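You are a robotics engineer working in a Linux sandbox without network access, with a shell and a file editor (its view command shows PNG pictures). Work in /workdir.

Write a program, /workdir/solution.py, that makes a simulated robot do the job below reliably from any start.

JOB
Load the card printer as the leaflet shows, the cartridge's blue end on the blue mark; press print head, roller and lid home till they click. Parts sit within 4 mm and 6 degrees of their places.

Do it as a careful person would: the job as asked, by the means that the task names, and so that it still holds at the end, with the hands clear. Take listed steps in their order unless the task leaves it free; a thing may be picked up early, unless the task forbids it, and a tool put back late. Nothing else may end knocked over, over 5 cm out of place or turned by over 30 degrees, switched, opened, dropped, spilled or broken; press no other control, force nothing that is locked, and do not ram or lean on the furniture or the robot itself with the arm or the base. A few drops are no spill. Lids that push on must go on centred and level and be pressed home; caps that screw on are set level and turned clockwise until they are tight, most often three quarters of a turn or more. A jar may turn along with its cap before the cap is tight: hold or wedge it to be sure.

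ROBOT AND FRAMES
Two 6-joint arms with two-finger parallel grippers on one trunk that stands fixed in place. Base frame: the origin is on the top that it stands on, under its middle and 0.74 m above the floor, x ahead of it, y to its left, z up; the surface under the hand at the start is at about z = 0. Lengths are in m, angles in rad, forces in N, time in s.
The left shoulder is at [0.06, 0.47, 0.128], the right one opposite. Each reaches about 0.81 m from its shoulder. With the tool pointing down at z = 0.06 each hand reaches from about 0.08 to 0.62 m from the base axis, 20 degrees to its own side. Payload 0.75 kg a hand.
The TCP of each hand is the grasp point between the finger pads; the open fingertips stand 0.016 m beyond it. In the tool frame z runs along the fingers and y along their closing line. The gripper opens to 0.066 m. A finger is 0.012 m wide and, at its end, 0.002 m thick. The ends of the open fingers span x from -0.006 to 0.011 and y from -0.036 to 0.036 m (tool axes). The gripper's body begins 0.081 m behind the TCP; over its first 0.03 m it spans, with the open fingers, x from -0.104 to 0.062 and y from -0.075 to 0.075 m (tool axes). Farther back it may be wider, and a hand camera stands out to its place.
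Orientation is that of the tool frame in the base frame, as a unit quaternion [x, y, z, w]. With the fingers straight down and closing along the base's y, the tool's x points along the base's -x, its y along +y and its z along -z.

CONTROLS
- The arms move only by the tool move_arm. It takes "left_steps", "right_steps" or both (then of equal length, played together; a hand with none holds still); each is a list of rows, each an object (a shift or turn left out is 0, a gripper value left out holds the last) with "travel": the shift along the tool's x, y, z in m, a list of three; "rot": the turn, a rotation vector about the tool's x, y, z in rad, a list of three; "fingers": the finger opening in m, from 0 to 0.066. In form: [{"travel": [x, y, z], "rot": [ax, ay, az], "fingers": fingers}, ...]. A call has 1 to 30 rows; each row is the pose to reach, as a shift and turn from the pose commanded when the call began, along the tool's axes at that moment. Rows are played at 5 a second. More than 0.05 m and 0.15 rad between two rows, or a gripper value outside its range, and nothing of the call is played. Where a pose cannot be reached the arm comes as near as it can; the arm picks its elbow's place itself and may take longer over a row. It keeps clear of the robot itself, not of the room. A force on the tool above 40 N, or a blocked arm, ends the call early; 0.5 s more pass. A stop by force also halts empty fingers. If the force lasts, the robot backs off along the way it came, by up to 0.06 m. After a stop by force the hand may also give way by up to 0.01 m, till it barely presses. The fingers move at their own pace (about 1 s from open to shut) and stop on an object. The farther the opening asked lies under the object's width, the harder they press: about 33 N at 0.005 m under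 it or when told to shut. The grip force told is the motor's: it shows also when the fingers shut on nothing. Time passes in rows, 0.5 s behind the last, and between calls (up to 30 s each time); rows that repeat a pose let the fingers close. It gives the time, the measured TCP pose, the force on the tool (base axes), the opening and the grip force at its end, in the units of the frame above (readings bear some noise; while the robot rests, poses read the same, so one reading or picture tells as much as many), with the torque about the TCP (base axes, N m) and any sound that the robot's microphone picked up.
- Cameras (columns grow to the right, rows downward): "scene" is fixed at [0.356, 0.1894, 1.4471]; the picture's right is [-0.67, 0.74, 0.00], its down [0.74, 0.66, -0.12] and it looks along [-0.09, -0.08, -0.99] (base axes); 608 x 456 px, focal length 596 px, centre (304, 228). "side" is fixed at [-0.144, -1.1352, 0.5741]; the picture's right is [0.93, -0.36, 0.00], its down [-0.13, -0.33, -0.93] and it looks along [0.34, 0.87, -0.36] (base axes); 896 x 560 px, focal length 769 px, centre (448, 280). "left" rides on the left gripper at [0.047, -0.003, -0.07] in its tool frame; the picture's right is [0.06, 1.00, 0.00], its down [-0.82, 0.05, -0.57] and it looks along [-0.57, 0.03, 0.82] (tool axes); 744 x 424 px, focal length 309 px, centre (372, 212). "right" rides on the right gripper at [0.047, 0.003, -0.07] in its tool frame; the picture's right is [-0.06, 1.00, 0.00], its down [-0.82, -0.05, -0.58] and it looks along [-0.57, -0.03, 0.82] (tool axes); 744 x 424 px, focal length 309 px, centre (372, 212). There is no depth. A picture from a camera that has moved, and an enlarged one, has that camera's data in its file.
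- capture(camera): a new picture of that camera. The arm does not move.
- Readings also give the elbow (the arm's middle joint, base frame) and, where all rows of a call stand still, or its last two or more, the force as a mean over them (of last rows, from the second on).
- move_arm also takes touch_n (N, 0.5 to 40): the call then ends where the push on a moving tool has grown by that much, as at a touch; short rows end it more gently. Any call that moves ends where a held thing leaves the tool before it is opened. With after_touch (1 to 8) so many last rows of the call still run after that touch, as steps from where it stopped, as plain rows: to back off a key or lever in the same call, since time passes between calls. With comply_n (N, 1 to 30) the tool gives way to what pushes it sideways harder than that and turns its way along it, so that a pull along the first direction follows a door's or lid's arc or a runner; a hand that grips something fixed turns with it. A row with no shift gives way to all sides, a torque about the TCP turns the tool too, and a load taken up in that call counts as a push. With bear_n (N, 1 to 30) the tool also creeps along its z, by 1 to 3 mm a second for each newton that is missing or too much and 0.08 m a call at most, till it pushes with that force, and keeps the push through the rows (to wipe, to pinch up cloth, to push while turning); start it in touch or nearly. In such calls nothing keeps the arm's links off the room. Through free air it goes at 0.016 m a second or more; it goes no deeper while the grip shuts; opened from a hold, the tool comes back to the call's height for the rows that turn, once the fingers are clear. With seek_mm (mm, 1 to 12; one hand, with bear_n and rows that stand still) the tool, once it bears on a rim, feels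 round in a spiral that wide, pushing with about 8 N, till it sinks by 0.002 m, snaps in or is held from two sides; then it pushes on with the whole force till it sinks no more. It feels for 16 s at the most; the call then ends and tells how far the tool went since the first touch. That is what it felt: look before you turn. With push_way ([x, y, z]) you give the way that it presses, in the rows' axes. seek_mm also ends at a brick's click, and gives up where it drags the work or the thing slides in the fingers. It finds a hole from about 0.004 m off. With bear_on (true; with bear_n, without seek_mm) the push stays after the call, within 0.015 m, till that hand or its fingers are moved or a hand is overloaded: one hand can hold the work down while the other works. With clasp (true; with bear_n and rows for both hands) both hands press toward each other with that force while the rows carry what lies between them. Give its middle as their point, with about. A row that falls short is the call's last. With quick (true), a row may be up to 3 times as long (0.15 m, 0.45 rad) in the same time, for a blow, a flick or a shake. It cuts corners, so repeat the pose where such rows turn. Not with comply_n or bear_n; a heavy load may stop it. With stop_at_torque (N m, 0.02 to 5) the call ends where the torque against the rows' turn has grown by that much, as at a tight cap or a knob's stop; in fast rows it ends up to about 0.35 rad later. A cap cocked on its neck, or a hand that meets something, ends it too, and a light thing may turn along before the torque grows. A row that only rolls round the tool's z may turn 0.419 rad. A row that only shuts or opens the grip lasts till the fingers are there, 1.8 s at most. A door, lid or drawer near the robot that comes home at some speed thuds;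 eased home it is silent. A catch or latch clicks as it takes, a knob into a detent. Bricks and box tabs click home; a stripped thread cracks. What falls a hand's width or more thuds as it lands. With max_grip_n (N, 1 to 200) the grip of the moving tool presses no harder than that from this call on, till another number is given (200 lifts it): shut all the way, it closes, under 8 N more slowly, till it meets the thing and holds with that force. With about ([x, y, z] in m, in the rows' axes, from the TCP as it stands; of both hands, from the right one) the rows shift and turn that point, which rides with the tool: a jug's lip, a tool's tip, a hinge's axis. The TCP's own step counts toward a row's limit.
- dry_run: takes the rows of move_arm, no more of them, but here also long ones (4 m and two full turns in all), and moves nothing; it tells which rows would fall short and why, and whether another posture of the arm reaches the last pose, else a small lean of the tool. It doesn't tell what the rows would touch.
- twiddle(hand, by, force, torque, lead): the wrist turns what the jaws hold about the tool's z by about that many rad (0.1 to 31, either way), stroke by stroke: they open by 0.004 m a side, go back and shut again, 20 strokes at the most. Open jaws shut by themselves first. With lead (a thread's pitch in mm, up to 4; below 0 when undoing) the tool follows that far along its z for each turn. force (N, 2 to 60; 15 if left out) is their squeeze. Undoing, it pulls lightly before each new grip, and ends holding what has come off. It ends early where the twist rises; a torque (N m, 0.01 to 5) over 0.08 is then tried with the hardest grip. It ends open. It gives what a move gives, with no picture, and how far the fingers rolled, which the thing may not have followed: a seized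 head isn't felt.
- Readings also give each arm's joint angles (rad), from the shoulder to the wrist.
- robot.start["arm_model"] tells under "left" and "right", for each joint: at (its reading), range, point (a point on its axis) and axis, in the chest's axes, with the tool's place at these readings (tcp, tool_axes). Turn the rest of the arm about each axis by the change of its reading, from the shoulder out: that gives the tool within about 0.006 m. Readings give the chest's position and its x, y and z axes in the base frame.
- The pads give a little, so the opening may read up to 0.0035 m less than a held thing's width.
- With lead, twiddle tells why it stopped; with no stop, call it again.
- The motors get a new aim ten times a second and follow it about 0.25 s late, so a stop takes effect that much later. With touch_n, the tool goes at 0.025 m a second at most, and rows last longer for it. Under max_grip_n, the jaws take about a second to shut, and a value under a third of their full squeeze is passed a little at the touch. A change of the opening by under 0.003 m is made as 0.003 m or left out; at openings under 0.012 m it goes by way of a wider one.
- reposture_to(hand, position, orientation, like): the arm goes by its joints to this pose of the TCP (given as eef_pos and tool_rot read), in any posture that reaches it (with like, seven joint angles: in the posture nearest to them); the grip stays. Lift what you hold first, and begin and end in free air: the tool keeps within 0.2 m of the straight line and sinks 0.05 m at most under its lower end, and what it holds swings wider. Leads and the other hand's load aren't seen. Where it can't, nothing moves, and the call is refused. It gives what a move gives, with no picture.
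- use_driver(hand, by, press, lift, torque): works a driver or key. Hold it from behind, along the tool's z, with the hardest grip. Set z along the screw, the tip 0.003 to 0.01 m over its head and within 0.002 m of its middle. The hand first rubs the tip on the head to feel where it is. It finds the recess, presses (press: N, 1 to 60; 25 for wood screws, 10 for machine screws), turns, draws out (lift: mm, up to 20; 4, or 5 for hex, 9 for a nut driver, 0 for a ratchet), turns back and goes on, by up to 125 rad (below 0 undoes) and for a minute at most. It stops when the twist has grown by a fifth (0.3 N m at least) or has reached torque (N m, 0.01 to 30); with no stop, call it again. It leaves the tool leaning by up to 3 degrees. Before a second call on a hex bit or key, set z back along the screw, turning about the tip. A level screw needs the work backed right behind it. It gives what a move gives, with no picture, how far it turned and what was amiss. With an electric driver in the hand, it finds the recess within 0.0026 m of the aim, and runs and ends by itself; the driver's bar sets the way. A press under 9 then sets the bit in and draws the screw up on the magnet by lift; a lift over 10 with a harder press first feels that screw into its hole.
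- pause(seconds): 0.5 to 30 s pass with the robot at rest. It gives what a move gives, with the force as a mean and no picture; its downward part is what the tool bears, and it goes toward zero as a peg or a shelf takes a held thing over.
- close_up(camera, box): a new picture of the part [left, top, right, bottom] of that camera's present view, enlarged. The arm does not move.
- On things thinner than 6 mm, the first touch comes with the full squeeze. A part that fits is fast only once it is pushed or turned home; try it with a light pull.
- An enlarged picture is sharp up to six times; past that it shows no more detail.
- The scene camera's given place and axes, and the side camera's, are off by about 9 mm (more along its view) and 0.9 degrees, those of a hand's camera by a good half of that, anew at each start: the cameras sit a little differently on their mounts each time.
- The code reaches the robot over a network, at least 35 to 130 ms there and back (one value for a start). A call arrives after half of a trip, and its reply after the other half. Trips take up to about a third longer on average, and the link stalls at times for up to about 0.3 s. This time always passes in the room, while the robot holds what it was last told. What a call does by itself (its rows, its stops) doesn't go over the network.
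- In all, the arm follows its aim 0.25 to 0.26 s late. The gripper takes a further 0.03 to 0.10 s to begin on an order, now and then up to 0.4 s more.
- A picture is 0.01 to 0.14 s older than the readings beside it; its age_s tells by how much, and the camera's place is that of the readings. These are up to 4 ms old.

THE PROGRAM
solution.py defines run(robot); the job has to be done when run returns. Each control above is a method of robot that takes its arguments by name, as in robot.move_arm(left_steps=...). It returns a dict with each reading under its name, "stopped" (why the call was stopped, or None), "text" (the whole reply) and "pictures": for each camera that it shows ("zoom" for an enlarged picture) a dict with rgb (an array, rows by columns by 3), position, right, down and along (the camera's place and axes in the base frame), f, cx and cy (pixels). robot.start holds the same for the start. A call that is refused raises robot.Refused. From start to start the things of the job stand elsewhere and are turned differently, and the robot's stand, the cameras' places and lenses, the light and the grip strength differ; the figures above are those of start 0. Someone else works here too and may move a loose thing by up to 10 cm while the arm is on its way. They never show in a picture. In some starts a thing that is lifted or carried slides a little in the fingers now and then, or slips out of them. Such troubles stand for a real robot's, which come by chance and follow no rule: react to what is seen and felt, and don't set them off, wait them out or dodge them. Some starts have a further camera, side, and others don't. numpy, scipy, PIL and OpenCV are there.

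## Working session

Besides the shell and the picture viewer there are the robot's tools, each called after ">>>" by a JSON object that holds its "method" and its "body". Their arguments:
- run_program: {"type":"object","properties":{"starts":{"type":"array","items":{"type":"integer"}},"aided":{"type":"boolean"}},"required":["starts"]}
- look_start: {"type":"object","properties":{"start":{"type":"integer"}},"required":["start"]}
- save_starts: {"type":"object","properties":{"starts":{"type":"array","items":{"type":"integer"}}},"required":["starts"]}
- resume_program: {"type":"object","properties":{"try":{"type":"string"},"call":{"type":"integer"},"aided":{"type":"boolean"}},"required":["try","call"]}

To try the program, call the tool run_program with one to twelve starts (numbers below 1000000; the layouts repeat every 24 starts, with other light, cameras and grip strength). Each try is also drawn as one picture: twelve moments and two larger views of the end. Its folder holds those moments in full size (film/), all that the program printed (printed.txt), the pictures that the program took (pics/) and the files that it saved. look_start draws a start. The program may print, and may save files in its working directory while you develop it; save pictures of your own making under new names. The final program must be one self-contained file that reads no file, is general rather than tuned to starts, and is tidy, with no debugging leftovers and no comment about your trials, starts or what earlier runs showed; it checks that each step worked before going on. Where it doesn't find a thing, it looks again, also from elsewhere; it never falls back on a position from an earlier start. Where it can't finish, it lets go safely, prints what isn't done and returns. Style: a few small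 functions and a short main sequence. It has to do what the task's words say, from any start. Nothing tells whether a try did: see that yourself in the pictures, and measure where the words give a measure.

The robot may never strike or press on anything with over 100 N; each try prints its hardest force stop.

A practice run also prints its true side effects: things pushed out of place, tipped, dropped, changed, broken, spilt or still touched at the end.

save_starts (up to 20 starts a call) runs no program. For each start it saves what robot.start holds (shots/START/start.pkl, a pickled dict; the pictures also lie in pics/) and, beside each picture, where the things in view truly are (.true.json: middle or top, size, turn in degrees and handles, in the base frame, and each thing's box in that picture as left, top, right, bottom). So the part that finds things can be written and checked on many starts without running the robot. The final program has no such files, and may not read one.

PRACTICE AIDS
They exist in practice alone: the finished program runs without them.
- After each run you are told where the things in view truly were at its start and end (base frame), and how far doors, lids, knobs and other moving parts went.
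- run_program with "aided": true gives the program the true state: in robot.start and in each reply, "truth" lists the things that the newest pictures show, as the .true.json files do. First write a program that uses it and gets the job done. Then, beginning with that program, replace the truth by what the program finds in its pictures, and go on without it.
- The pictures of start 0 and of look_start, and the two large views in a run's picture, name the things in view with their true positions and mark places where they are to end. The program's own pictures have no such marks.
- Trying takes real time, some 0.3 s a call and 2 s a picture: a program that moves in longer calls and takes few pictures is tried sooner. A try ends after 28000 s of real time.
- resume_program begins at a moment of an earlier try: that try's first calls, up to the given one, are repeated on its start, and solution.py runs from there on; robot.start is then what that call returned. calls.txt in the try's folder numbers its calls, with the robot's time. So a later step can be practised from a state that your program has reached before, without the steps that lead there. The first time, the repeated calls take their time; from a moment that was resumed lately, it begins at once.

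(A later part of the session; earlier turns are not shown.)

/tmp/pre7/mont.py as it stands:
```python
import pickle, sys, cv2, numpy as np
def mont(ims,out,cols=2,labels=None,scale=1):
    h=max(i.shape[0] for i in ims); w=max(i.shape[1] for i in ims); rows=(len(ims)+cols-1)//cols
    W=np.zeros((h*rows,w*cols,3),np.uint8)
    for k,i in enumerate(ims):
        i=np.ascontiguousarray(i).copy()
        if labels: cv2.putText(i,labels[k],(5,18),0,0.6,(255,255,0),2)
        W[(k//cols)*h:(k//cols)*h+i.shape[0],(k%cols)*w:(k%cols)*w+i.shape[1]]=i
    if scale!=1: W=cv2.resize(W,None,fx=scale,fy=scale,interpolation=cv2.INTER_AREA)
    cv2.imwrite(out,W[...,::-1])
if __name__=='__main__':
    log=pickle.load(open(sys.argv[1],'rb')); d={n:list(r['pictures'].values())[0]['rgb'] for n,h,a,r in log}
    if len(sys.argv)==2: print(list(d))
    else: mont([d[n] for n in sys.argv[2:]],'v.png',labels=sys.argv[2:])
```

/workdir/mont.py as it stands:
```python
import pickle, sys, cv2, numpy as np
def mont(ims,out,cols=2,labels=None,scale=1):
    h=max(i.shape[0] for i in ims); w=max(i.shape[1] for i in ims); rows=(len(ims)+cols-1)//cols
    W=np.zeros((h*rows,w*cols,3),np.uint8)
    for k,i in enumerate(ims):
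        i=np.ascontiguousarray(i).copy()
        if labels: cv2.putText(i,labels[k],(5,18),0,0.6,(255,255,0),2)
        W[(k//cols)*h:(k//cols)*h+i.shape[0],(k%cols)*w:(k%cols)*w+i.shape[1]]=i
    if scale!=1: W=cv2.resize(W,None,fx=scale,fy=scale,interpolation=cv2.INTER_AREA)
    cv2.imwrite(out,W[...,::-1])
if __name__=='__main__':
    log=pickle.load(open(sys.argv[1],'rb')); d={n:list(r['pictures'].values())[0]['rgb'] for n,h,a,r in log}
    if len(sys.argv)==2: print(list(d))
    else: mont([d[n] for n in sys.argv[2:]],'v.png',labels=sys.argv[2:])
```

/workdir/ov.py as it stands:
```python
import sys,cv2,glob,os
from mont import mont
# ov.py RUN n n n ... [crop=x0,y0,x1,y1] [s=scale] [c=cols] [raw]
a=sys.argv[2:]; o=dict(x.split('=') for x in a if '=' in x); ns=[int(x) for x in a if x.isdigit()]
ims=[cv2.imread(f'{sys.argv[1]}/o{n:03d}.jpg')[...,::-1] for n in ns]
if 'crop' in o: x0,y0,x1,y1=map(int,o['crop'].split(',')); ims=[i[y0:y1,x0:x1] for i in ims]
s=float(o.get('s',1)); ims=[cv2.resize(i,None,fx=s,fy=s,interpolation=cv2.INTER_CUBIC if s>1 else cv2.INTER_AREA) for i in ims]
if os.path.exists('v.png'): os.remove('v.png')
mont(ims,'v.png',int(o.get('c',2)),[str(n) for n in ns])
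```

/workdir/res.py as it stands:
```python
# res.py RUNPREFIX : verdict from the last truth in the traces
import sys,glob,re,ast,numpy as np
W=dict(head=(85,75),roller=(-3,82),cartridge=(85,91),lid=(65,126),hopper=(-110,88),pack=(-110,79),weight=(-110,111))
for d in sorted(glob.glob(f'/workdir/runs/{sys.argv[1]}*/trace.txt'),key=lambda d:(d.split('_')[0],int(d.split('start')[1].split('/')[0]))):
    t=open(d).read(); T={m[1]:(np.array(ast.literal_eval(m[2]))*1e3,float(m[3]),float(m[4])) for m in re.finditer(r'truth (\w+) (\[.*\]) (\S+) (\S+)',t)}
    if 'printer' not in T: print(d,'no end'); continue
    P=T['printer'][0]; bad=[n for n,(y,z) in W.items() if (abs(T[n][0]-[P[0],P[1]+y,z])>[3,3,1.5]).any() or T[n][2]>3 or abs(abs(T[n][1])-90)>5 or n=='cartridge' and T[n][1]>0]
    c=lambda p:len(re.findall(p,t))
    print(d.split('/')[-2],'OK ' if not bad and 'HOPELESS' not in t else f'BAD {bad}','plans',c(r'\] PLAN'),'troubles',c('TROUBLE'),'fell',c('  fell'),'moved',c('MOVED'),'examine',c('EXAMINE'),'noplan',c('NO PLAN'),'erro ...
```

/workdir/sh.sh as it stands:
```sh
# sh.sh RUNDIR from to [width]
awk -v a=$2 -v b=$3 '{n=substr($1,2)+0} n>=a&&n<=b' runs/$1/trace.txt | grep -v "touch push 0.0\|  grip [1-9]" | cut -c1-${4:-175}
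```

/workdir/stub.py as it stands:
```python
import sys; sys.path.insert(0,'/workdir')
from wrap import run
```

View /workdir/v.png

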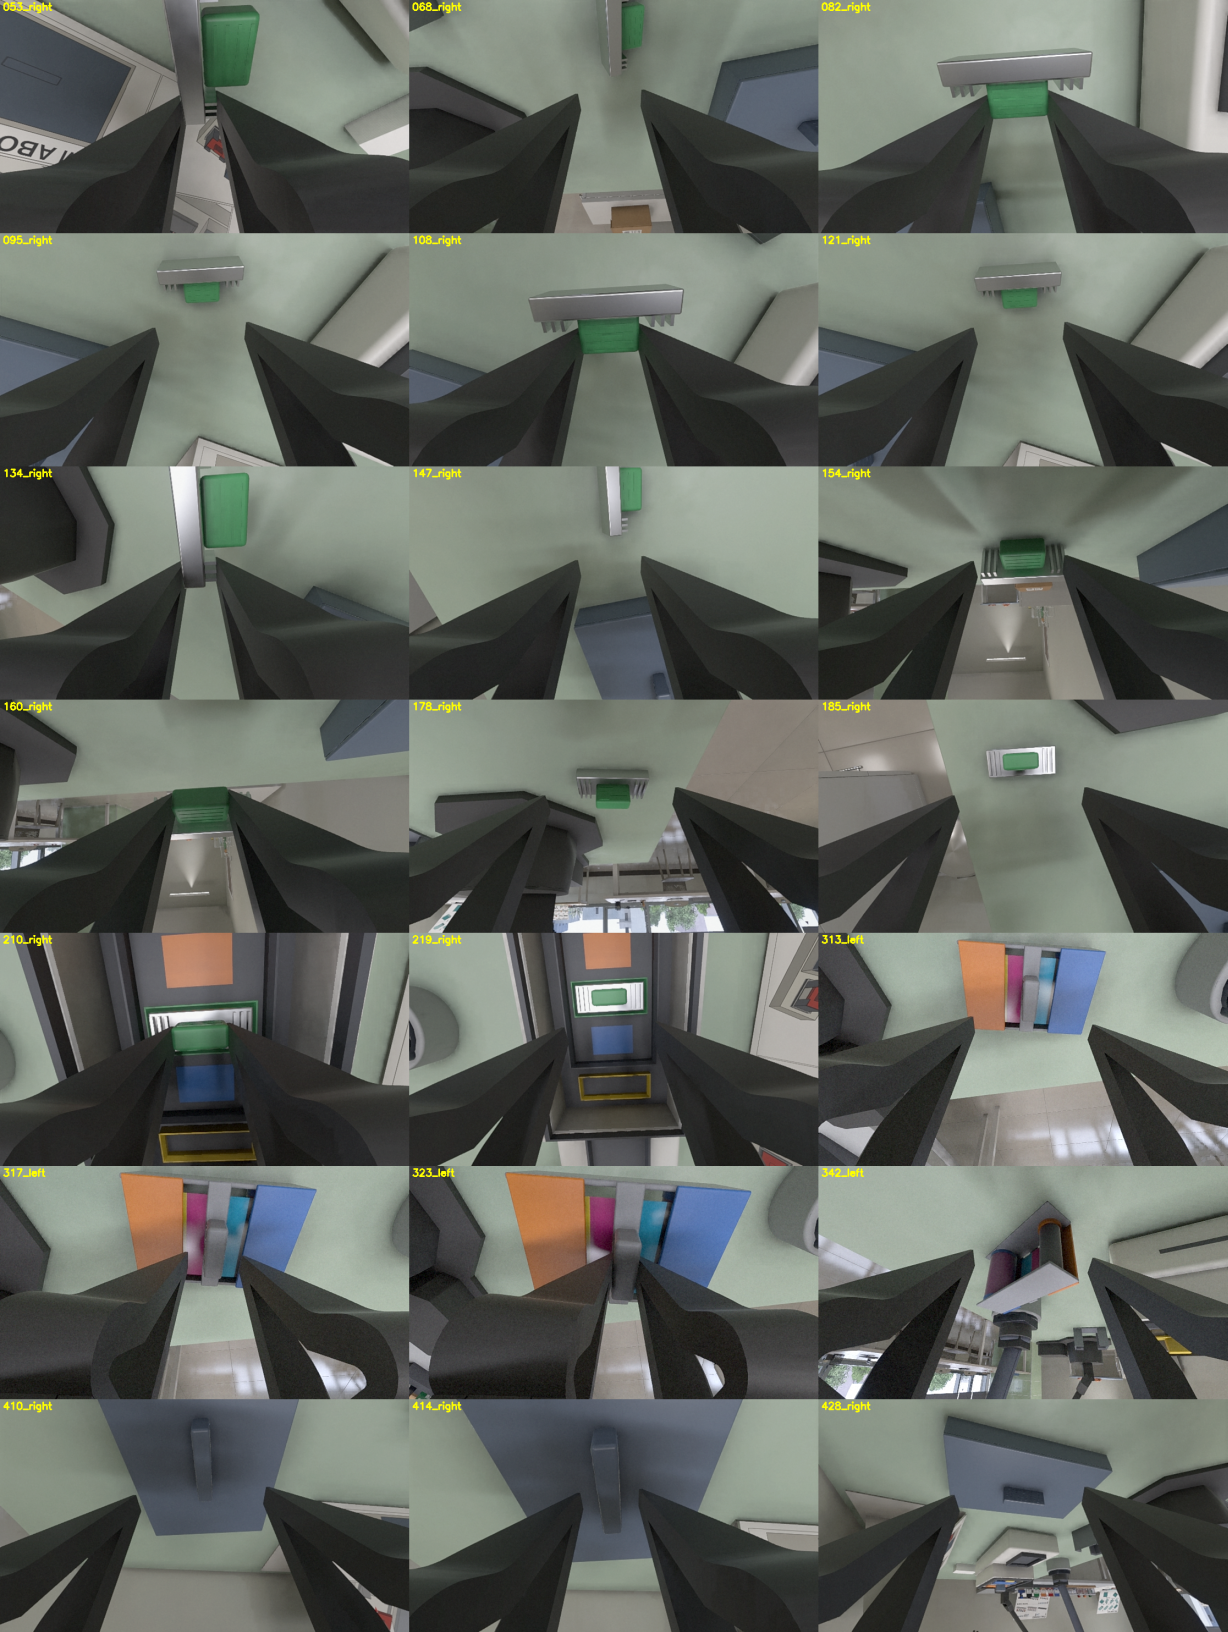

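```bash
cd /workdir && cp stub.py solution.py; python3 -c "
import random; random.seed(11)
L=[l for k in range(3) for l in random.sample(range(24),24)]
S=[random.randrange(100,41000)*24+l for l in L]
for i in range(0,70,7): print(S[i:i+7],[s%24 for s in S[i:i+7]])" | tee batches.txt
```

```text
[426734, 532289, 139487, 491901, 525520, 26226, 647358] [14, 17, 23, 21, 16, 18, 6]
[187973, 214095, 389938, 161337, 19620, 96602, 733681] [5, 15, 10, 9, 12, 2, 1]
[768103, 281860, 882083, 298704, 706136, 802798, 302307] [7, 4, 11, 0, 8, 22, 3]
[208412, 661795, 605989, 185656, 623450, 664177, 337221] [20, 19, 13, 16, 2, 1, 21]
[3126, 426751, 934680, 480782, 33274, 333834, 297009] [6, 7, 0, 14, 10, 18, 9]
[622539, 949280, 909876, 160204, 68639, 232601, 337805] [3, 8, 12, 4, 23, 17, 5]
[696875, 408639, 17470, 962372, 519811, 468469, 609802] [11, 15, 22, 20, 19, 13, 10]
[117847, 119248, 144129, 330696, 918962, 384627, 26796] [7, 16, 9, 0, 2, 3, 12]
[948137, 582277, 587020, 980958, 715225, 202507, 926111] [17, 13, 4, 6, 1, 19, 23]
[763239, 906128, 215900, 609694, 289949, 244838, 491267] [15, 8, 20, 22, 5, 14, 11]
```

>>> {"method": "run_program", "body": {"starts": [426734,532289,139487,491901,525520,26226,647358], "aided": true}}

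```text
start 426734: the program ran to its end; ended at 1953 s after 616 calls; force stops 0; side effects: none; picture: runs/040_start426734/film.png
truly, at the start (base frame, m): ribbon cartridge middle [0.362, 0.231, 0.031], turned -17.0 degrees; card hopper middle [0.193, -0.12, 0.028], turned -27.0 degrees; blank card pack middle [0.093, 0.312, 0.015], turned -180.0 degrees; card weight middle [0.351, 0.358, 0.017], turned -139.0 degrees; print head middle [0.509, 0.302, 0.012], turned -128.0 degrees; cleaning roller middle [0.15, 0.14, 0.01], turned -166.0 degrees; printer lid middle [0.593, -0.418, 0.028], turned 116.0 degrees; card printer middle [0.355, -0.065, 0.053], turned -90.0 degrees; card printer leaflet middle [0.619, -0.027, 0.133], turned -93.0 degrees
truly, at the end (base frame, m): ribbon cartridge middle [0.355, 0.02, 0.091], turned -90.0 degrees; card hopper middle [0.355, -0.177, 0.088], turned 90.0 degrees; blank card pack middle [0.356, -0.176, 0.079], turned -90.0 degrees; card weight middle [0.353, -0.178, 0.111], turned 90.0 degrees; print head middle [0.355, 0.02, 0.075], turned 90.0 degrees; cleaning roller middle [0.355, -0.068, 0.082], turned 90.0 degrees; printer lid middle [0.355, 0.0, 0.126], turned -90.0 degrees

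start 532289: the program ran to its end; ended at 1025 s after 433 calls; force stops 0; side effects: none; picture: runs/040_start532289/film.png
truly, at the start (base frame, m): ribbon cartridge middle [0.09, 0.196, 0.031], turned -61.0 degrees; card hopper middle [0.296, -0.251, 0.028], turned -18.0 degrees; blank card pack middle [0.411, 0.528, 0.015], turned 45.0 degrees; card weight middle [0.582, 0.37, 0.017], turned 170.0 degrees; print head middle [0.132, 0.044, 0.012], turned -28.0 degrees; cleaning roller middle [0.493, 0.095, 0.01], turned -172.0 degrees; printer lid middle [0.564, -0.304, 0.028], turned -36.0 degrees; card printer middle [0.355, 0.035, 0.053], turned -90.0 degrees; card printer leaflet middle [0.634, 0.04, 0.133], turned -90.0 degrees
truly, at the end (base frame, m): ribbon cartridge middle [0.355, 0.12, 0.091], turned -90.0 degrees; card hopper middle [0.356, -0.075, 0.088], turned -90.0 degrees; blank card pack middle [0.356, -0.074, 0.079], turned -90.0 degrees; card weight middle [0.355, -0.077, 0.111], turned 90.0 degrees; print head middle [0.355, 0.12, 0.075], turned -90.0 degrees; cleaning roller middle [0.355, 0.032, 0.082], turned 90.0 degrees; printer lid middle [0.355, 0.1, 0.126], turned -90.0 degrees

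start 139487: the program ran to its end; ended at 1285 s after 478 calls; force stops 0; side effects: none; picture: runs/040_start139487/film.png
truly, at the start (base frame, m): ribbon cartridge middle [0.014, 0.208, 0.031], turned -103.0 degrees; card hopper middle [0.104, -0.293, 0.028], turned 171.0 degrees; blank card pack middle [0.356, 0.189, 0.015], turned -6.0 degrees; card weight middle [0.208, 0.301, 0.017], turned 83.0 degrees; print head middle [0.379, -0.051, 0.012], turned 126.0 degrees; cleaning roller middle [0.233, 0.204, 0.01], turned 118.0 degrees; printer lid middle [0.474, -0.43, 0.028], turned 9.0 degrees; card printer middle [0.255, -0.065, 0.053], turned -90.0 degrees; card printer leaflet middle [0.534, -0.06, 0.133], turned -90.0 degrees
truly, at the end (base frame, m): ribbon cartridge middle [0.255, 0.021, 0.091], turned -90.0 degrees; card hopper middle [0.255, -0.176, 0.088], turned 90.0 degrees; blank card pack middle [0.256, -0.175, 0.079], turned 90.0 degrees; card weight middle [0.257, -0.177, 0.111], turned 89.0 degrees; print head middle [0.255, 0.02, 0.075], turned 90.0 degrees; cleaning roller middle [0.255, -0.068, 0.082], turned 90.0 degrees; printer lid middle [0.255, 0.0, 0.126], turned 90.0 degrees

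start 491901: the program ran to its end; ended at 1414 s after 459 calls; force stops 0; side effects: none; picture: runs/040_start491901/film.png
truly, at the start (base frame, m): ribbon cartridge middle [0.347, 0.213, 0.031], turned 149.0 degrees; card hopper middle [0.182, -0.342, 0.028], turned 156.0 degrees; blank card pack middle [0.223, 0.348, 0.015], turned -46.0 degrees; card weight middle [0.437, 0.334, 0.017], turned 1.0 degrees; print head middle [0.116, 0.178, 0.012], turned 107.0 degrees; cleaning roller middle [0.024, 0.249, 0.01], turned -23.0 degrees; printer lid middle [0.36, -0.392, 0.028], turned -93.0 degrees; card printer middle [0.255, -0.065, 0.053], turned -90.0 degrees; card printer leaflet middle [0.534, -0.06, 0.133], turned -90.0 degrees
truly, at the end (base frame, m): ribbon cartridge middle [0.255, 0.02, 0.091], turned -90.0 degrees; card hopper middle [0.255, -0.176, 0.088], turned 90.0 degrees; blank card pack middle [0.255, -0.176, 0.079], turned -90.0 degrees; card weight middle [0.256, -0.177, 0.111], turned -90.0 degrees; print head middle [0.255, 0.02, 0.075], turned 90.0 degrees; cleaning roller middle [0.255, -0.068, 0.082], turned 90.0 degrees; printer lid middle [0.255, 0.0, 0.126], turned -90.0 degrees

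start 525520: the program ran to its end; ended at 1157 s after 434 calls; force stops 0; side effects: none; picture: runs/040_start525520/film.png
truly, at the start (base frame, m): ribbon cartridge middle [0.458, 0.186, 0.031], turned -178.0 degrees; card hopper middle [0.161, -0.089, 0.028], turned -54.0 degrees; blank card pack middle [0.188, 0.364, 0.015], turned -177.0 degrees; card weight middle [0.38, 0.312, 0.017], turned -61.0 degrees; print head middle [0.152, 0.065, 0.012], turned 79.0 degrees; cleaning roller middle [0.259, 0.23, 0.01], turned -83.0 degrees; printer lid middle [0.462, -0.405, 0.028], turned 36.0 degrees; card printer middle [0.355, -0.065, 0.053], turned -90.0 degrees; card printer leaflet middle [0.634, -0.06, 0.133], turned -90.0 degrees
truly, at the end (base frame, m): ribbon cartridge middle [0.355, 0.02, 0.091], turned -90.0 degrees; card hopper middle [0.355, -0.176, 0.088], turned 90.0 degrees; blank card pack middle [0.356, -0.175, 0.079], turned 90.0 degrees; card weight middle [0.354, -0.176, 0.111], turned -90.0 degrees; print head middle [0.355, 0.02, 0.075], turned 90.0 degrees; cleaning roller middle [0.355, -0.068, 0.082], turned 91.0 degrees; printer lid middle [0.355, 0.0, 0.126], turned -90.0 degrees

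start 26226: the program ran to its end; ended at 1050 s after 406 calls; force stops 0; side effects: none; picture: runs/040_start26226/film.png
truly, at the start (base frame, m): ribbon cartridge middle [0.411, 0.221, 0.031], turned -4.0 degrees; card hopper middle [0.168, -0.195, 0.028], turned -10.0 degrees; blank card pack middle [0.265, 0.414, 0.015], turned 35.0 degrees; card weight middle [0.246, 0.231, 0.017], turned -5.0 degrees; print head middle [0.176, -0.074, 0.012], turned 83.0 degrees; cleaning roller middle [0.498, 0.326, 0.01], turned -17.0 degrees; printer lid middle [0.488, -0.414, 0.028], turned 81.0 degrees; card printer middle [0.355, -0.065, 0.053], turned -90.0 degrees; card printer leaflet middle [0.601, -0.037, 0.133], turned -89.0 degrees
truly, at the end (base frame, m): ribbon cartridge middle [0.355, 0.02, 0.091], turned -90.0 degrees; card hopper middle [0.356, -0.175, 0.088], turned 90.0 degrees; blank card pack middle [0.356, -0.174, 0.079], turned 90.0 degrees; card weight middle [0.356, -0.175, 0.111], turned -91.0 degrees; print head middle [0.355, 0.02, 0.075], turned 90.0 degrees; cleaning roller middle [0.355, -0.068, 0.082], turned -90.0 degrees; printer lid middle [0.355, 0.0, 0.126], turned -90.0 degrees

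start 647358: the program ran to its end; ended at 1138 s after 396 calls; force stops 0; side effects: none; picture: runs/040_start647358/film.png
truly, at the start (base frame, m): ribbon cartridge middle [0.406, 0.221, 0.031], turned -82.0 degrees; card hopper middle [0.16, -0.06, 0.028], turned -50.0 degrees; blank card pack middle [0.335, 0.377, 0.015], turned -159.0 degrees; card weight middle [0.267, 0.206, 0.017], turned -17.0 degrees; print head middle [0.137, 0.201, 0.012], turned -127.0 degrees; cleaning roller middle [0.177, 0.107, 0.01], turned -179.0 degrees; printer lid middle [0.33, -0.398, 0.028], turned -120.0 degrees; card printer middle [0.355, -0.065, 0.053], turned -90.0 degrees; card printer leaflet middle [0.569, -0.119, 0.133], turned -91.0 degrees
truly, at the end (base frame, m): ribbon cartridge middle [0.354, 0.019, 0.091], turned -90.0 degrees; card hopper middle [0.355, -0.177, 0.088], turned 90.0 degrees; blank card pack middle [0.356, -0.177, 0.079], turned 90.0 degrees; card weight middle [0.355, -0.175, 0.111], turned -90.0 degrees; print head middle [0.355, 0.02, 0.075], turned -90.0 degrees; cleaning roller middle [0.355, -0.068, 0.082], turned 90.0 degrees; printer lid middle [0.355, 0.0, 0.126], turned 90.0 degrees
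```

>>> {"method": "run_program", "body": {"starts": [187973,214095,389938,161337,19620,96602,733681], "aided": true}}

```text
start 187973: the program ran to its end; ended at 881 s after 398 calls; force stops 0; side effects: none; picture: runs/041_start187973/film.png
truly, at the start (base frame, m): ribbon cartridge middle [0.299, 0.196, 0.031], turned -81.0 degrees; card hopper middle [0.174, -0.165, 0.028], turned -134.0 degrees; blank card pack middle [0.256, 0.334, 0.015], turned 153.0 degrees; card weight middle [0.398, 0.274, 0.017], turned 81.0 degrees; print head middle [0.163, -0.02, 0.012], turned -155.0 degrees; cleaning roller middle [0.179, 0.131, 0.01], turned -60.0 degrees; printer lid middle [0.274, -0.395, 0.028], turned 42.0 degrees; card printer middle [0.355, -0.065, 0.053], turned -90.0 degrees; card printer leaflet middle [0.564, 0.069, 0.133], turned -94.0 degrees
truly, at the end (base frame, m): ribbon cartridge middle [0.355, 0.02, 0.091], turned -90.0 degrees; card hopper middle [0.354, -0.176, 0.088], turned -90.0 degrees; blank card pack middle [0.354, -0.175, 0.079], turned 90.0 degrees; card weight middle [0.353, -0.176, 0.111], turned -90.0 degrees; print head middle [0.355, 0.02, 0.075], turned -90.0 degrees; cleaning roller middle [0.355, -0.068, 0.082], turned 90.0 degrees; printer lid middle [0.355, 0.0, 0.126], turned -90.0 degrees

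start 214095: the program ran to its end; ended at 1000 s after 416 calls; force stops 0; side effects: none; picture: runs/041_start214095/film.png
truly, at the start (base frame, m): ribbon cartridge middle [0.236, 0.31, 0.031], turned 54.0 degrees; card hopper middle [0.065, -0.251, 0.028], turned 121.0 degrees; blank card pack middle [0.206, 0.053, 0.015], turned -142.0 degrees; card weight middle [0.469, 0.193, 0.017], turned 104.0 degrees; print head middle [0.489, -0.053, 0.012], turned -154.0 degrees; cleaning roller middle [0.293, 0.177, 0.01], turned -111.0 degrees; printer lid middle [0.537, -0.42, 0.028], turned 0.0 degrees; card printer middle [0.355, -0.065, 0.053], turned -90.0 degrees; card printer leaflet middle [0.631, -0.064, 0.133], turned -91.0 degrees
truly, at the end (base frame, m): ribbon cartridge middle [0.355, 0.02, 0.091], turned -90.0 degrees; card hopper middle [0.354, -0.175, 0.088], turned -90.0 degrees; blank card pack middle [0.354, -0.174, 0.079], turned -90.0 degrees; card weight middle [0.353, -0.176, 0.111], turned 90.0 degrees; print head middle [0.355, 0.02, 0.075], turned -90.0 degrees; cleaning roller middle [0.355, -0.068, 0.082], turned -90.0 degrees; printer lid middle [0.355, 0.0, 0.126], turned 90.0 degrees

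start 389938: the program ran to its end; ended at 1151 s after 437 calls; force stops 0; side effects: none; picture: runs/041_start389938/film.png
truly, at the start (base frame, m): ribbon cartridge middle [0.169, 0.242, 0.031], turned 6.0 degrees; card hopper middle [0.179, -0.085, 0.028], turned 5.0 degrees; blank card pack middle [0.218, 0.473, 0.015], turned 116.0 degrees; card weight middle [0.391, 0.292, 0.017], turned 180.0 degrees; print head middle [0.532, 0.316, 0.012], turned 167.0 degrees; cleaning roller middle [0.311, 0.388, 0.01], turned -93.0 degrees; printer lid middle [0.459, -0.331, 0.028], turned 166.0 degrees; card printer middle [0.355, 0.035, 0.053], turned -90.0 degrees; card printer leaflet middle [0.611, 0.031, 0.133], turned -89.0 degrees
truly, at the end (base frame, m): ribbon cartridge middle [0.355, 0.12, 0.091], turned -90.0 degrees; card hopper middle [0.356, -0.075, 0.088], turned 90.0 degrees; blank card pack middle [0.356, -0.076, 0.079], turned 90.0 degrees; card weight middle [0.354, -0.076, 0.111], turned -90.0 degrees; print head middle [0.355, 0.12, 0.075], turned -90.0 degrees; cleaning roller middle [0.355, 0.032, 0.082], turned 90.0 degrees; printer lid middle [0.355, 0.1, 0.126], turned 90.0 degrees

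start 161337: the program ran to its end; ended at 1029 s after 426 calls; force stops 0; side effects: none; picture: runs/041_start161337/film.png
truly, at the start (base frame, m): ribbon cartridge middle [0.404, 0.28, 0.031], turned -17.0 degrees; card hopper middle [0.185, -0.198, 0.028], turned 76.0 degrees; blank card pack middle [0.14, 0.201, 0.015], turned 75.0 degrees; card weight middle [0.402, 0.414, 0.017], turned -37.0 degrees; print head middle [0.238, 0.116, 0.012], turned -160.0 degrees; cleaning roller middle [0.148, 0.319, 0.01], turned 113.0 degrees; printer lid middle [0.427, -0.375, 0.028], turned -36.0 degrees; card printer middle [0.355, -0.015, 0.053], turned -90.0 degrees; card printer leaflet middle [0.606, 0.015, 0.133], turned -90.0 degrees
truly, at the end (base frame, m): ribbon cartridge middle [0.355, 0.07, 0.091], turned -90.0 degrees; card hopper middle [0.354, -0.126, 0.088], turned -90.0 degrees; blank card pack middle [0.354, -0.125, 0.079], turned -90.0 degrees; card weight middle [0.354, -0.124, 0.111], turned 90.0 degrees; print head middle [0.355, 0.07, 0.075], turned 90.0 degrees; cleaning roller middle [0.355, -0.018, 0.082], turned 90.0 degrees; printer lid middle [0.355, 0.05, 0.126], turned -90.0 degrees

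start 19620: the program ran to its end; ended at 1096 s after 404 calls; force stops 0; side effects: none; picture: runs/041_start19620/film.png
truly, at the start (base frame, m): ribbon cartridge middle [0.329, 0.295, 0.031], turned 166.0 degrees; card hopper middle [0.178, -0.229, 0.028], turned 36.0 degrees; blank card pack middle [0.152, 0.044, 0.015], turned 149.0 degrees; card weight middle [0.568, 0.328, 0.017], turned -153.0 degrees; print head middle [0.47, 0.191, 0.012], turned -10.0 degrees; cleaning roller middle [0.244, 0.496, 0.01], turned 148.0 degrees; printer lid middle [0.362, -0.442, 0.028], turned -31.0 degrees; card printer middle [0.355, -0.015, 0.053], turned -90.0 degrees; card printer leaflet middle [0.613, -0.037, 0.133], turned -87.0 degrees
truly, at the end (base frame, m): ribbon cartridge middle [0.355, 0.07, 0.091], turned -90.0 degrees; card hopper middle [0.355, -0.126, 0.088], turned -90.0 degrees; blank card pack middle [0.356, -0.126, 0.079], turned 90.0 degrees; card weight middle [0.354, -0.128, 0.111], turned -90.0 degrees; print head middle [0.355, 0.07, 0.075], turned -90.0 degrees; cleaning roller middle [0.355, -0.018, 0.082], turned 90.0 degrees; printer lid middle [0.355, 0.05, 0.126], turned -90.0 degrees

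start 96602: the program ran to its end; ended at 1139 s after 496 calls; force stops 0; side effects: none; picture: runs/041_start96602/film.png
truly, at the start (base frame, m): ribbon cartridge middle [0.417, 0.221, 0.031], turned 7.0 degrees; card hopper middle [0.112, -0.141, 0.028], turned -85.0 degrees; blank card pack middle [0.358, 0.446, 0.015], turned -148.0 degrees; card weight middle [0.615, 0.306, 0.017], turned -121.0 degrees; print head middle [0.31, 0.283, 0.012], turned -173.0 degrees; cleaning roller middle [0.222, 0.247, 0.01], turned 93.0 degrees; printer lid middle [0.402, -0.4, 0.028], turned 98.0 degrees; card printer middle [0.355, -0.015, 0.053], turned -90.0 degrees; card printer leaflet middle [0.612, -0.014, 0.133], turned -92.0 degrees
truly, at the end (base frame, m): ribbon cartridge middle [0.355, 0.07, 0.091], turned -90.0 degrees; card hopper middle [0.355, -0.126, 0.088], turned -90.0 degrees; blank card pack middle [0.355, -0.127, 0.079], turned -91.0 degrees; card weight middle [0.354, -0.127, 0.111], turned -90.0 degrees; print head middle [0.355, 0.07, 0.075], turned -90.0 degrees; cleaning roller middle [0.355, -0.018, 0.082], turned 90.0 degrees; printer lid middle [0.355, 0.05, 0.126], turned 90.0 degrees

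start 733681: the program ran to its end; ended at 930 s after 386 calls; force stops 0; side effects: none; picture: runs/041_start733681/film.png
truly, at the start (base frame, m): ribbon cartridge middle [0.411, 0.225, 0.031], turned -83.0 degrees; card hopper middle [0.188, -0.2, 0.028], turned 140.0 degrees; blank card pack middle [0.167, 0.267, 0.015], turned 108.0 degrees; card weight middle [0.323, 0.387, 0.017], turned 88.0 degrees; print head middle [0.171, 0.147, 0.012], turned 83.0 degrees; cleaning roller middle [0.184, -0.05, 0.01], turned -40.0 degrees; printer lid middle [0.487, -0.389, 0.028], turned 79.0 degrees; card printer middle [0.355, -0.065, 0.053], turned -90.0 degrees; card printer leaflet middle [0.605, -0.037, 0.133], turned -87.0 degrees
truly, at the end (base frame, m): ribbon cartridge middle [0.355, 0.02, 0.091], turned -90.0 degrees; card hopper middle [0.355, -0.176, 0.088], turned -90.0 degrees; blank card pack middle [0.355, -0.177, 0.079], turned -90.0 degrees; card weight middle [0.353, -0.176, 0.111], turned 90.0 degrees; print head middle [0.355, 0.02, 0.075], turned 90.0 degrees; cleaning roller middle [0.355, -0.068, 0.082], turned 90.0 degrees; printer lid middle [0.355, 0.0, 0.126], turned -90.0 degrees
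```

```bash
cd /workdir; python3 res.py 040; python3 res.py 041
```

```text
040_start26226 OK  plans 13 troubles 0 fell 0 moved 0 examine 0 noplan 0  real 1442s
040_start139487 OK  plans 15 troubles 3 fell 3 moved 0 examine 0 noplan 0  real 2035s
040_start426734 OK  plans 25 troubles 12 fell 0 moved 1 examine 0 noplan 0  real 2565s
040_start491901 OK  plans 18 troubles 3 fell 3 moved 1 examine 0 noplan 0  real 2243s
040_start525520 OK  plans 15 troubles 1 fell 1 moved 4 examine 0 noplan 0  real 1621s
040_start532289 OK  plans 13 troubles 0 fell 0 moved 0 examine 0 noplan 0  real 1392s
040_start647358 OK  plans 13 troubles 0 fell 0 moved 2 examine 0 noplan 1  real 1937s
041_start19620 OK  plans 12 troubles 1 fell 1 moved 2 examine 0 noplan 0  real 1676s
041_start96602 OK  plans 14 troubles 3 fell 2 moved 0 examine 0 noplan 0  real 1427s
041_start161337 OK  plans 12 troubles 0 fell 0 moved 0 examine 0 noplan 0  real 1324s
041_start187973 OK  plans 12 troubles 0 fell 0 moved 0 examine 0 noplan 0  real 1145s
041_start214095 OK  plans 13 troubles 1 fell 0 moved 2 examine 0 noplan 0  real 1329s
041_start389938 OK  plans 14 troubles 0 fell 0 moved 2 examine 0 noplan 0  real 1561s
041_start733681 OK  plans 12 troubles 0 fell 0 moved 0 examine 0 noplan 0  real 1196s
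```

```bash
cd /workdir && grep -E "PLAN|TROUBLE|SEATED|CONFIRM|MOVED|fell|TEXT" runs/040_start426734/trace.txt | cut -c1-190; echo; grep -E "PLAN|TROUBLE|SEATED|CONFIRM|MOVED|fell|DRAW" runs/040_start647358/trace.txt | cut -c1-150
```

```text
[31] PLAN head left 28  lean 27>10 (0.52 0.32) > (0.53 0.42) tilt 90 t=58.2
[53] PLAN head left 28  lean 40>50 (0.53 0.42) > (0.53 0.42) tilt 0 t=101.3
[78] PLAN head left 28  lean 10>10 (0.53 0.42) > seat t=149.9
[106]   TEXT  ['heard: snap']
[110] SEATED head t=222.1
[110] PLAN roller left 28  lean 30>60 (0.17 0.15) > (0.21 0.16) tilt 0 t=222.1
[137] PLAN roller left 28  lean 30>30 (0.21 0.16) > seat t=301.6
[168]   TEXT  ['heard: snap']
[172] SEATED roller t=390.7
[172] PLAN cartridge left 34  lean 20>20 (0.36 0.24) > seat t=390.7
[211] CONFIRM cartridge ok 0.70(0 1 0 1 -0 0) 0.70(0 1 0 1 0 -0) 0.69(-0 0 1 0 -1 0) 0.70(1 1 0 1 -1 -0) true (0 -0 -1) -90.0 0
[211] SEATED cartridge t=486.8
[211] PLAN lid right 12  lean 20>20 (0.59 -0.41) > seat t=486.8
[244]   TEXT  ['heard: snap']
[248] SEATED lid t=570.6
[248] PLAN hopper right 3  lean 0>0 (0.19 -0.12) > seat t=570.6
[282] CONFIRM hopper ok 0.66(1 -2 0 0 -0 0) 0.66(1 -2 2 1 -0 0) 0.67(1 -2 0 0 -0 0) 0.67(1 -2 2 1 -0 0) true (1 -2 -0) 90.0 0
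[282] SEATED hopper t=653.6
[282] PLAN pack left 54 SKEW lean 40>40 (0.09 0.32) > (0.09 -0.20) tilt 0 t=653.6
[291] TROUBLE in pick_up : the fingers missed the pack
[299] PLAN pack left 54 SKEW lean 32>30 (0.09 0.32) > (0.13 -0.08) tilt 0 t=706.3
[307] TROUBLE in pick_up : the fingers missed the pack
[316] PLAN pack left 54 SKEW lean 23>20 (0.09 0.32) > (0.11 -0.10) tilt 0 t=799.3
[323] TROUBLE in pick_up : the fingers missed the pack
[331] PLAN pack left 54 SKEW lean 51>50 (0.09 0.32) > (0.09 -0.20) tilt 0 t=864.4
[340] TROUBLE in pick_up : the fingers missed the pack
[349] PLAN pack left 54 SKEW lean 40>40 (0.09 0.32) > (0.09 -0.20) tilt 0 t=960.0
[357] TROUBLE in pick_up : the fingers missed the pack
[365] PLAN pack left 54 SKEW lean 32>30 (0.09 0.32) > (0.11 -0.10) tilt 0 t=1035.1
[373] TROUBLE in pick_up : the fingers missed the pack
[382] PLAN pack left 54 SKEW lean 51>50 (0.09 0.32) > (0.09 -0.20) tilt 0 t=1121.8
[391] TROUBLE in pick_up : the fingers missed the pack
[400] PLAN pack left 54 SKEW lean 40>40 (0.09 0.32) > (0.09 -0.20) tilt 0 t=1211.2
[408] TROUBLE in pick_up : the fingers missed the pack
[416] PLAN pack left 54 SKEW lean 23>20 (0.09 0.32) > (0.11 -0.10) tilt 0 t=1278.0
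[423] TROUBLE in pick_up : the fingers missed the pack
[431] PLAN pack left 54 SKEW lean 32>30 (0.09 0.32) > (0.11 -0.10) tilt 0 t=1338.7
[439] TROUBLE in pick_up : the fingers missed the pack
[448] PLAN pack left 54 SKEW lean 23>20 (0.09 0.32) > (0.11 -0.10) tilt 0 t=1431.5
[459] TROUBLE in pick_up : the fingers missed the pack
[467] PLAN pack left 54 SKEW lean 51>50 (0.09 0.32) > (0.09 -0.20) tilt 0 t=1501.1
[476] TROUBLE in pick_up : the fingers missed the pack
[485] PLAN pack left 54  lean 40>40 (0.09 0.32) > (0.09 -0.20) tilt 0 t=1595.7
[507] PLAN pack right 54  lean 0>0 (0.09 -0.20) > seat t=1662.1
[546] CONFIRM pack ok 0.83(0 1 1 -0 -0 -0) 0.59(0 -0 1 -0 -0 -0) 0.83(1 0 1 -0 -0 -0) 0.82(0 1 1 -1 -0 -0) 0.44(-7 -11 3 1 0 -1) 0.56(-9 -7 -11 0 -1 -0) 0.42(1 -17 -4 1 15 1) 0.38(-14 -6 3 -
[546] SEATED pack t=1748.6
[546] PLAN weight left 12  lean 0>0 (0.35 0.36) > (0.17 0.04) tilt 0 t=1748.6
[548]   MOVED weight 52 mm
[552] PLAN weight left 12  lean 0>0 (0.36 0.42) > (0.17 0.04) tilt 0 t=1788.5
[575] PLAN weight right 36  lean 0>0 (0.17 0.04) > seat t=1854.3
[613] CONFIRM weight ok 0.75(-3 -0 -1 -1 -1 0) 0.74(-1 -1 -2 -1 1 -0) 0.75(-3 -0 -1 -1 -1 0) 0.74(-1 -1 -3 -1 1 -0) true (-2 -1 1) 90.0 0
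[613] SEATED weight t=1942.8

[31] PLAN head left 28  lean 30>44 (0.14 0.21) > (0.53 0.42) tilt 16 t=54.0
[54] DRAW_NEAR
[57] PLAN head left 28  lean 10>10 (0.53 0.43) > seat t=136.4
[62]   MOVED head 39 mm
[63]   MOVED head 20 mm
[74] NO PLAN head
[74] DRAW_NEAR
[83] PLAN head left 28  lean 11>10 (0.54 0.38) > seat t=359.8
[88] PLAN head left 28  lean 10>10 (0.53 0.37) > seat t=428.3
[117] SEATED head t=513.4
[117] PLAN roller left 28  lean 30>60 (0.20 0.11) > (0.53 0.42) tilt 0 t=513.4
[143] PLAN roller left 28  lean 30>30 (0.53 0.42) > seat t=592.5
[181] SEATED roller t=673.5
[181] PLAN cartridge left 34  lean 10>10 (0.41 0.22) > seat t=673.5
[207] DRAW_NEAR
[211] CONFIRM cartridge ok 0.73(-0 -0 1 -0 -0 -0) 0.73(-0 -1 0 0 -0 -0) 0.73(-0 -0 1 -0 -0 -0) 0.73(-0 -1 0 0 -0 -0) true (-1 -1 -1) -90.0 0
[211] SEATED cartridge t=726.5
[211] PLAN lid right 12  lean 20>20 (0.32 -0.40) > seat t=726.5
[246] SEATED lid t=803.9
[246] PLAN hopper right 3  lean 0>0 (0.16 -0.06) > seat t=803.9
[278] DRAW_NEAR
[282] CONFIRM hopper ok 0.66(1 -1 0 -0 -0 0) 0.66(1 -0 1 0 -0 0) 0.66(1 -1 0 -0 -0 0) 0.66(1 -0 1 0 -0 0) true (1 -1 -0) 90.0 0
[282] SEATED hopper t=893.3
[282] PLAN pack left 54  lean 0>0 (0.34 0.38) > (0.17 0.00) tilt 0 t=893.3
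[304] PLAN pack right 54  lean 0>0 (0.17 0.00) > seat t=942.2
[333] DRAW_NEAR
[335] CONFIRM pack ok 0.80(0 -1 1 -0 -0 0) 0.79(1 -1 1 0 -0 0) 0.80(-0 -1 1 0 -0 0) 0.80(1 -1 1 0 -0 0) 0.49(-13 -17 -5 0 7 0) 0.58(-10 -10 -10 0 2 0)
[335] SEATED pack t=1010.7
[335] PLAN weight left 12  lean 0>0 (0.27 0.21) > (0.17 0.02) tilt 0 t=1010.7
[360] PLAN weight right 12  lean 0>0 (0.17 0.02) > seat t=1061.4
[391] DRAW_NEAR
[394] CONFIRM weight ok 0.71(-2 2 1 1 2 1) 0.71(-1 1 -1 -0 1 0) 0.72(-2 2 1 1 2 1) 0.72(-1 1 -1 -0 1 0) true (0 2 1) -90.0 0
[394] SEATED weight t=1130.6
```

```bash
cd /workdir; bash sh.sh runs/040_start426734 282 325 | cut -c1-170; echo ...; bash sh.sh runs/040_start426734 485 500 | cut -c1-170
```

```text
...awk: fatal: cannot open file `runs/runs/040_start426734/trace.txt' for reading: No such file or directory
awk: fatal: cannot open file `runs/runs/040_start426734/trace.txt' for reading: No such file or directory
```

```bash
cd /workdir && bash sh.sh runs/040_start647358 31 92 | cut -c1-190; grep -h "SKEW" runs/0{33,35,36,37,38,40,41}*/trace.txt | awk '{print $3,$5}' | sort | uniq -c
```

```text
      3 head 14
     13 pack 54
      2 roller 28awk: fatal: cannot open file `runs/runs/040_start647358/trace.txt' for reading: No such file or directory
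```

```bash
cd /workdir; bash sh.sh 040_start426734 282 325 | cut -c1-170; echo ...; bash sh.sh 040_start426734 485 500 | cut -c1-170
```

```text
[282]  look72 right  
[282] CONFIRM hopper ok 0.66(1 -2 0 0 -0 0) 0.66(1 -2 2 1 -0 0) 0.67(1 -2 0 0 -0 0) 0.67(1 -2 2 1 -0 0) true (1 -2 -0) 90.0 0
[282] SEATED hopper t=653.6
[282] STATE
[282] PLAN pack left 54 SKEW lean 40>40 (0.09 0.32) > (0.09 -0.20) tilt 0 t=653.6
[286]  look73 left pac66/4  err (-1 -6 -1) tilt 0/0
[286] PICK_UP
[288]  look74 left pac78/1 
[289]   settle (-0.9 0.2 -0.6 0.2 -0.1 0.1) 1 calls
[291]   grip 0 -> 61.0 19.3N
[291] TROUBLE in pick_up : the fingers missed the pack
[291] STATE
[291] RECOVER
[294] STATE
[297]  look75 scene pri66/1 lid46/6 hop69/0 wei79/0 lea74/1 ?pac71d0 pac78/1 
[297] DRAW_NEAR
[299]  look76 left wei45/3 ?pac66d1 ?pac1d1 ?pac65d1 pac64/8  err (2 -7 -0) tilt 0/0
[299] PLAN pack left 54 SKEW lean 32>30 (0.09 0.32) > (0.13 -0.08) tilt 0 t=706.3
[302]  look77 left ?pac67d2 ?pac67d2 pac77/2  err (-1 -6 -0) tilt 0/0
[302] PICK_UP
[304]  look78 left pac74/3 
[305]   settle (-1.0 0.5 -1.2 -0.3 0.1 -0.1) 1 calls
[307]   grip 0 -> 56.9 19.6N
[307] TROUBLE in pick_up : the fingers missed the pack
[307] STATE
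[307] RECOVER
[310] STATE
[314]  look79 scene pri65/0 lid45/2 hop69/0 wei78/0 lea74/1 ?pac70d0 pac70/0 
[314] DRAW_NEAR
[316]  look80 left wei52/2 ?pac65d1 ?pac65d1 pac64/6  err (2 -7 -0) tilt 0/0
[316] PLAN pack left 54 SKEW lean 23>20 (0.09 0.32) > (0.11 -0.10) tilt 0 t=799.3
[318]  look81 left wei72/6 ?pac71d2 pac79/2  err (2 -6 -0) tilt 0/0
[318] PICK_UP
[320]  look82 left pac80/2 
[321]   settle (0.7 1.1 1.4 -0.5 -0.3 0.3) 1 calls
[323]   grip 0 -> 56.6 18.6N
[323] TROUBLE in pick_up : the fingers missed the pack
[323] STATE
[323] RECOVER
...
[485]  look120 left wei53/1 ?pac67d1 ?pac67d1 pac66/4  err (2 -6 -0) tilt 0/0
[485] PLAN pack left 54  lean 40>40 (0.09 0.32) > (0.09 -0.20) tilt 0 t=1595.7
[488]  look121 left ?pac71d2 pac74/0  err (0 -6 -0) tilt 0/0
[488] PICK_UP
[490]  look122 left pac77/0 
[491]   settle (-0.2 0.6 0.1 -0.2 0.2 0.2) 1 calls
[493]   grip 0 -> 53.5 19.5N
[494] SET_DOWN
[495]  look123 left H:pac77/5  inhand (-0.8 -0.0 0.0 0.1 2.6 -0.2) ERR (2 -6 -1) tilt 1/2
[498]  look124 left H:pac76/5  inhand (-1.0 -0.0 0.3 0.1 2.6 -0.1) ERR (2 -5 -0) tilt 4/1
[500]  look125 left H:pac77/5  inhand (-1.0 -0.0 0.2 0.1 2.6 -0.1) ERR (1 -5 0) tilt 3/0
```

```bash
cd /workdir && bash sh.sh 040_start647358 31 92 | cut -c1-190
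```

```text
[31] STATE
[31] PLAN head left 28  lean 30>44 (0.14 0.21) > (0.53 0.42) tilt 16 t=54.0
[33]  look7 left hea68/1 rol78/2 pac70/2 wei52/4  err (3 -2 -0) tilt 90/90
[33] PICK_UP
[36]  look8 left hea64/1 rol79/2 pac63/2 
[37]   settle (0.7 -0.4 -1.7 -0.2 -0.1 0.3) 1 calls
[39]   grip 0 -> 27.0 32.8N
[40] SET_DOWN
[41]  look9 left H:hea pac73/1 wei65/5  inhand (-0.8 0.0 -1.6 0.0 -0.1 -0.0) ERR (3 -1 -1) tilt 90/90
[44]  look10 left H:hea  inhand (-0.8 0.0 -1.6 0.0 -0.1 -0.0) ERR (-0 4 0) tilt 16/16
[46]  look11 left H:hea  inhand (-0.8 0.0 -1.6 0.0 -0.1 -0.0) ERR (0 4 1) tilt 16/16
[50] LET_GO
[54]  look12 left ?hea73d0 hea66/1  err (0 3 0) tilt 0/0
[54] STATE
[54] DRAW_NEAR
[57]  look13 left pri63/1 car56/1 hop47/0 lea51/0 ?hea69d1 hea64/2  err (1 4 1) tilt 0/0
[57] PLAN head left 28  lean 10>10 (0.53 0.43) > seat t=136.4
[60]  look14 left pri60/2 car69/2 pac45/0 wei79/5 
[62]   MOVED head 39 mm
[63]   MOVED head 20 mm
[63]  look15 left car48/1 ?hea17d2 ?hea15d2 
[69]  look16 scene pri56/0 rol61/0 car73/0 lid67/0 hop63/0 pac79/0 wei79/1 lea68/1 ?hea26d3 ?hea23d3 ?hea24d3 ?hea26d3 
[71]  look17 left pri53/0 rol70/0 car69/0 hop56/1 pac81/1 wei80/1 lea74/0 ?hea2d4 ?hea42d4 ?hea39d4 ?hea0d4 hea78/9 
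[74]  look18 right pri53/2 rol72/1 lid69/3 hop64/1 
[74] NO PLAN head
[74] DRAW_NEAR
[76]  look19 right pri64/2 rol67/1 car57/2 pac68/1 wei83/1 ?hea15d5 ?hea23d5 ?hea12d5 ?hea14d5 
[83]  look20 scene pri56/0 rol61/0 car73/0 lid67/0 hop63/0 pac78/0 wei79/1 lea68/0 ?hea61d5 ?hea26d5 ?hea18d5 ?hea7d5 hea62/0 
[83] PLAN head left 28  lean 11>10 (0.54 0.38) > seat t=359.8
[86]  look21 left pri59/1 hea59/20 car69/3 pac46/2 wei79/4 
[88]  look22 left ?hea70d5 hea72/5  err (-1 2 1) tilt 0/0
[88] PLAN head left 28  lean 10>10 (0.53 0.37) > seat t=428.3
[90]  look23 left pri61/1 hea60/0 car70/1 pac46/0 wei80/4 
[92]  look24 left pac65/3 ?hea76d5 hea79/6  err (-2 1 1) tilt 0/0
[92] PICK_UP
```

```bash
cd /workdir; for f in $(grep -l SKEW runs/0[234]*/trace.txt | grep -v 426734); do echo $f; awk '/SKEW/{p=1;print substr($0,1,70)} p&&/grip 0/{print; g=1} p&&g&&/look|TROUBLE/{print substr($0,1,130);p=0;g=0}' $f; done | tail -60; python3 ov.py runs/040_start647358 15 16 17 20 c=2 s=.9
```

```text
runs/024_start32/trace.txt
[26] PLAN head right 14 SKEW lean 16>10 (0.48 -0.07) > (0.13 -0.28) ti
[36]   grip 0 -> 14.2 28.1N
[38]  look8 right H:hea pri50/26 hop!35/26  inhand (-0.6 0.0 0.0 -0.0 0.0 -0.0) ERR (-3 1 -0) tilt 103/103
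runs/024_start34/trace.txt
[418] PLAN hopper right 3 SKEW lean 51>40 (0.20 -0.16) > (0.13 -0.20) 
[427]   grip 0 -> 2.2 20.4N
[429]  look103 right H:hop36/2 pri64/4 lid86/20  inhand (-0.2 0.0 -0.5 -0.0 0.0 0.0) ERR (10 -0 -3) tilt 90/91
runs/025_start27/trace.txt
[324] PLAN weight left 36 SKEW lean 16>10 (0.49 0.12) > (0.17 -0.00) t
[336]   grip 0 -> 37.1 32.8N
[338]  look87 left H:wei46/8  inhand (-0.8 -0.1 2.7 0.2 -0.3 -1.2) ERR (-1 -4 1) tilt 0/11
runs/026_start32/trace.txt
[30] PLAN head right 14 SKEW lean 16>10 (0.48 -0.07) > (0.13 -0.28) ti
[39]   grip 0 -> 14.3 28.1N
[41]  look9 right H:hea pri45/5  inhand (0.1 0.0 -0.1 -0.0 0.0 -0.0) ERR (-1 1 2) tilt 103/103
runs/026_start51/trace.txt
[325] PLAN weight left 36 SKEW lean 16>10 (0.49 0.12) > (0.17 -0.00) t
[336]   grip 0 -> 37.0 32.9N
[338]  look90 left H:wei46/3  inhand (-1.0 -0.1 0.9 0.1 -0.6 -0.8) ERR (-1 -2 0) tilt 0/11
runs/030_start45/trace.txt
[278] PLAN pack right 54 SKEW lean 40>40 (0.13 0.24) > (0.37 -0.44) ti
[288]   grip 0 -> 60.2 15.7N
[288] TROUBLE in pick_up : the fingers missed the pack
runs/030_start69/trace.txt
[83] PLAN head left 60 SKEW lean 43>43 (0.18 0.23) > (0.33 0.48) tilt 
[92]   grip 0 -> 60.3 32.5N
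[94]  look20 left H:hea  inhand (-0.2 0.0 0.7 0.0 0.2 0.0) ERR (-3 2 -0) tilt 136/143
runs/034_start39/trace.txt
[31] PLAN head right 14 SKEW lean 23>20 (0.51 -0.04) > (0.29 -0.38) ti
[41]   grip 0 -> 14.1 32.6N
[43]  look9 right H:hea pri49/0 wei65/1  inhand (-0.3 -0.0 -0.2 0.0 0.1 0.0) ERR (-3 -2 -1) tilt 102/101
runs/034_start41/trace.txt
[132] PLAN roller right 22 SKEW lean 32>30 (0.53 0.03) > (0.15 -0.18) 
[140]   grip 0 -> 20.8 33.1N
[142]  look34 right H:rol pac53/0 wei75/2  inhand (1.2 0.0 0.6 0.0 0.1 -0.0) ERR (-7 -6 -1) tilt 99/100
runs/036_start101/trace.txt
[119] PLAN roller right 28 SKEW lean 32>60 (0.17 0.15) > (0.53 -0.36) 
[131]   grip 0 -> 28.2 24.8N
[133]  look32 right H:rol car59/2  inhand (-0.0 0.0 -0.3 0.0 -0.0 0.0) ERR (-3 5 -2) tilt 90/91
runs/037_start104/trace.txt
[31] PLAN head right 14 SKEW lean 16>10 (0.47 -0.07) > (0.13 -0.26) ti
[40]   grip 0 -> 14.3 30.5N
[42]  look9 right H:hea pri49/9  inhand (0.2 0.0 0.7 -0.0 0.0 -0.0) ERR (4 -1 3) tilt 104/103
runs/038_start110/trace.txt
[254] PLAN pack left 54 SKEW lean 23>20 (0.10 0.32) > (0.17 0.02) tilt
[264]   grip 0 -> 56.8 17.9N
[264] TROUBLE in pick_up : the fingers missed the pack
runs/038_start111/trace.txt
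[30] PLAN head right 14 SKEW lean 23>20 (0.50 -0.05) > (0.29 -0.38) ti
[39]   grip 0 -> 14.3 25.1N
[41]  look9 right H:hea wei64/1  inhand (-1.0 -0.0 -0.2 0.0 -0.2 0.0) ERR (-1 6 -2) tilt 101/101
runs/041_start187973/trace.txt
[113] PLAN roller right 28 SKEW lean 32>60 (0.17 0.15) > (0.53 -0.36) 
[125]   grip 0 -> 28.4 29.0N
[127]  look30 right H:rol car57/3  inhand (-0.0 0.0 0.2 0.0 0.1 0.0) ERR (0 5 -2) tilt 90/91
runs/041_start214095/trace.txt
[31] PLAN head right 14 SKEW lean 23>20 (0.50 -0.05) > (0.29 -0.38) ti
[41]   grip 0 -> 14.3 29.3N
[43]  look9 right H:hea pri47/4 wei65/2  inhand (0.3 0.0 -1.2 -0.0 0.2 0.0) ERR (4 4 -2) tilt 101/101
```

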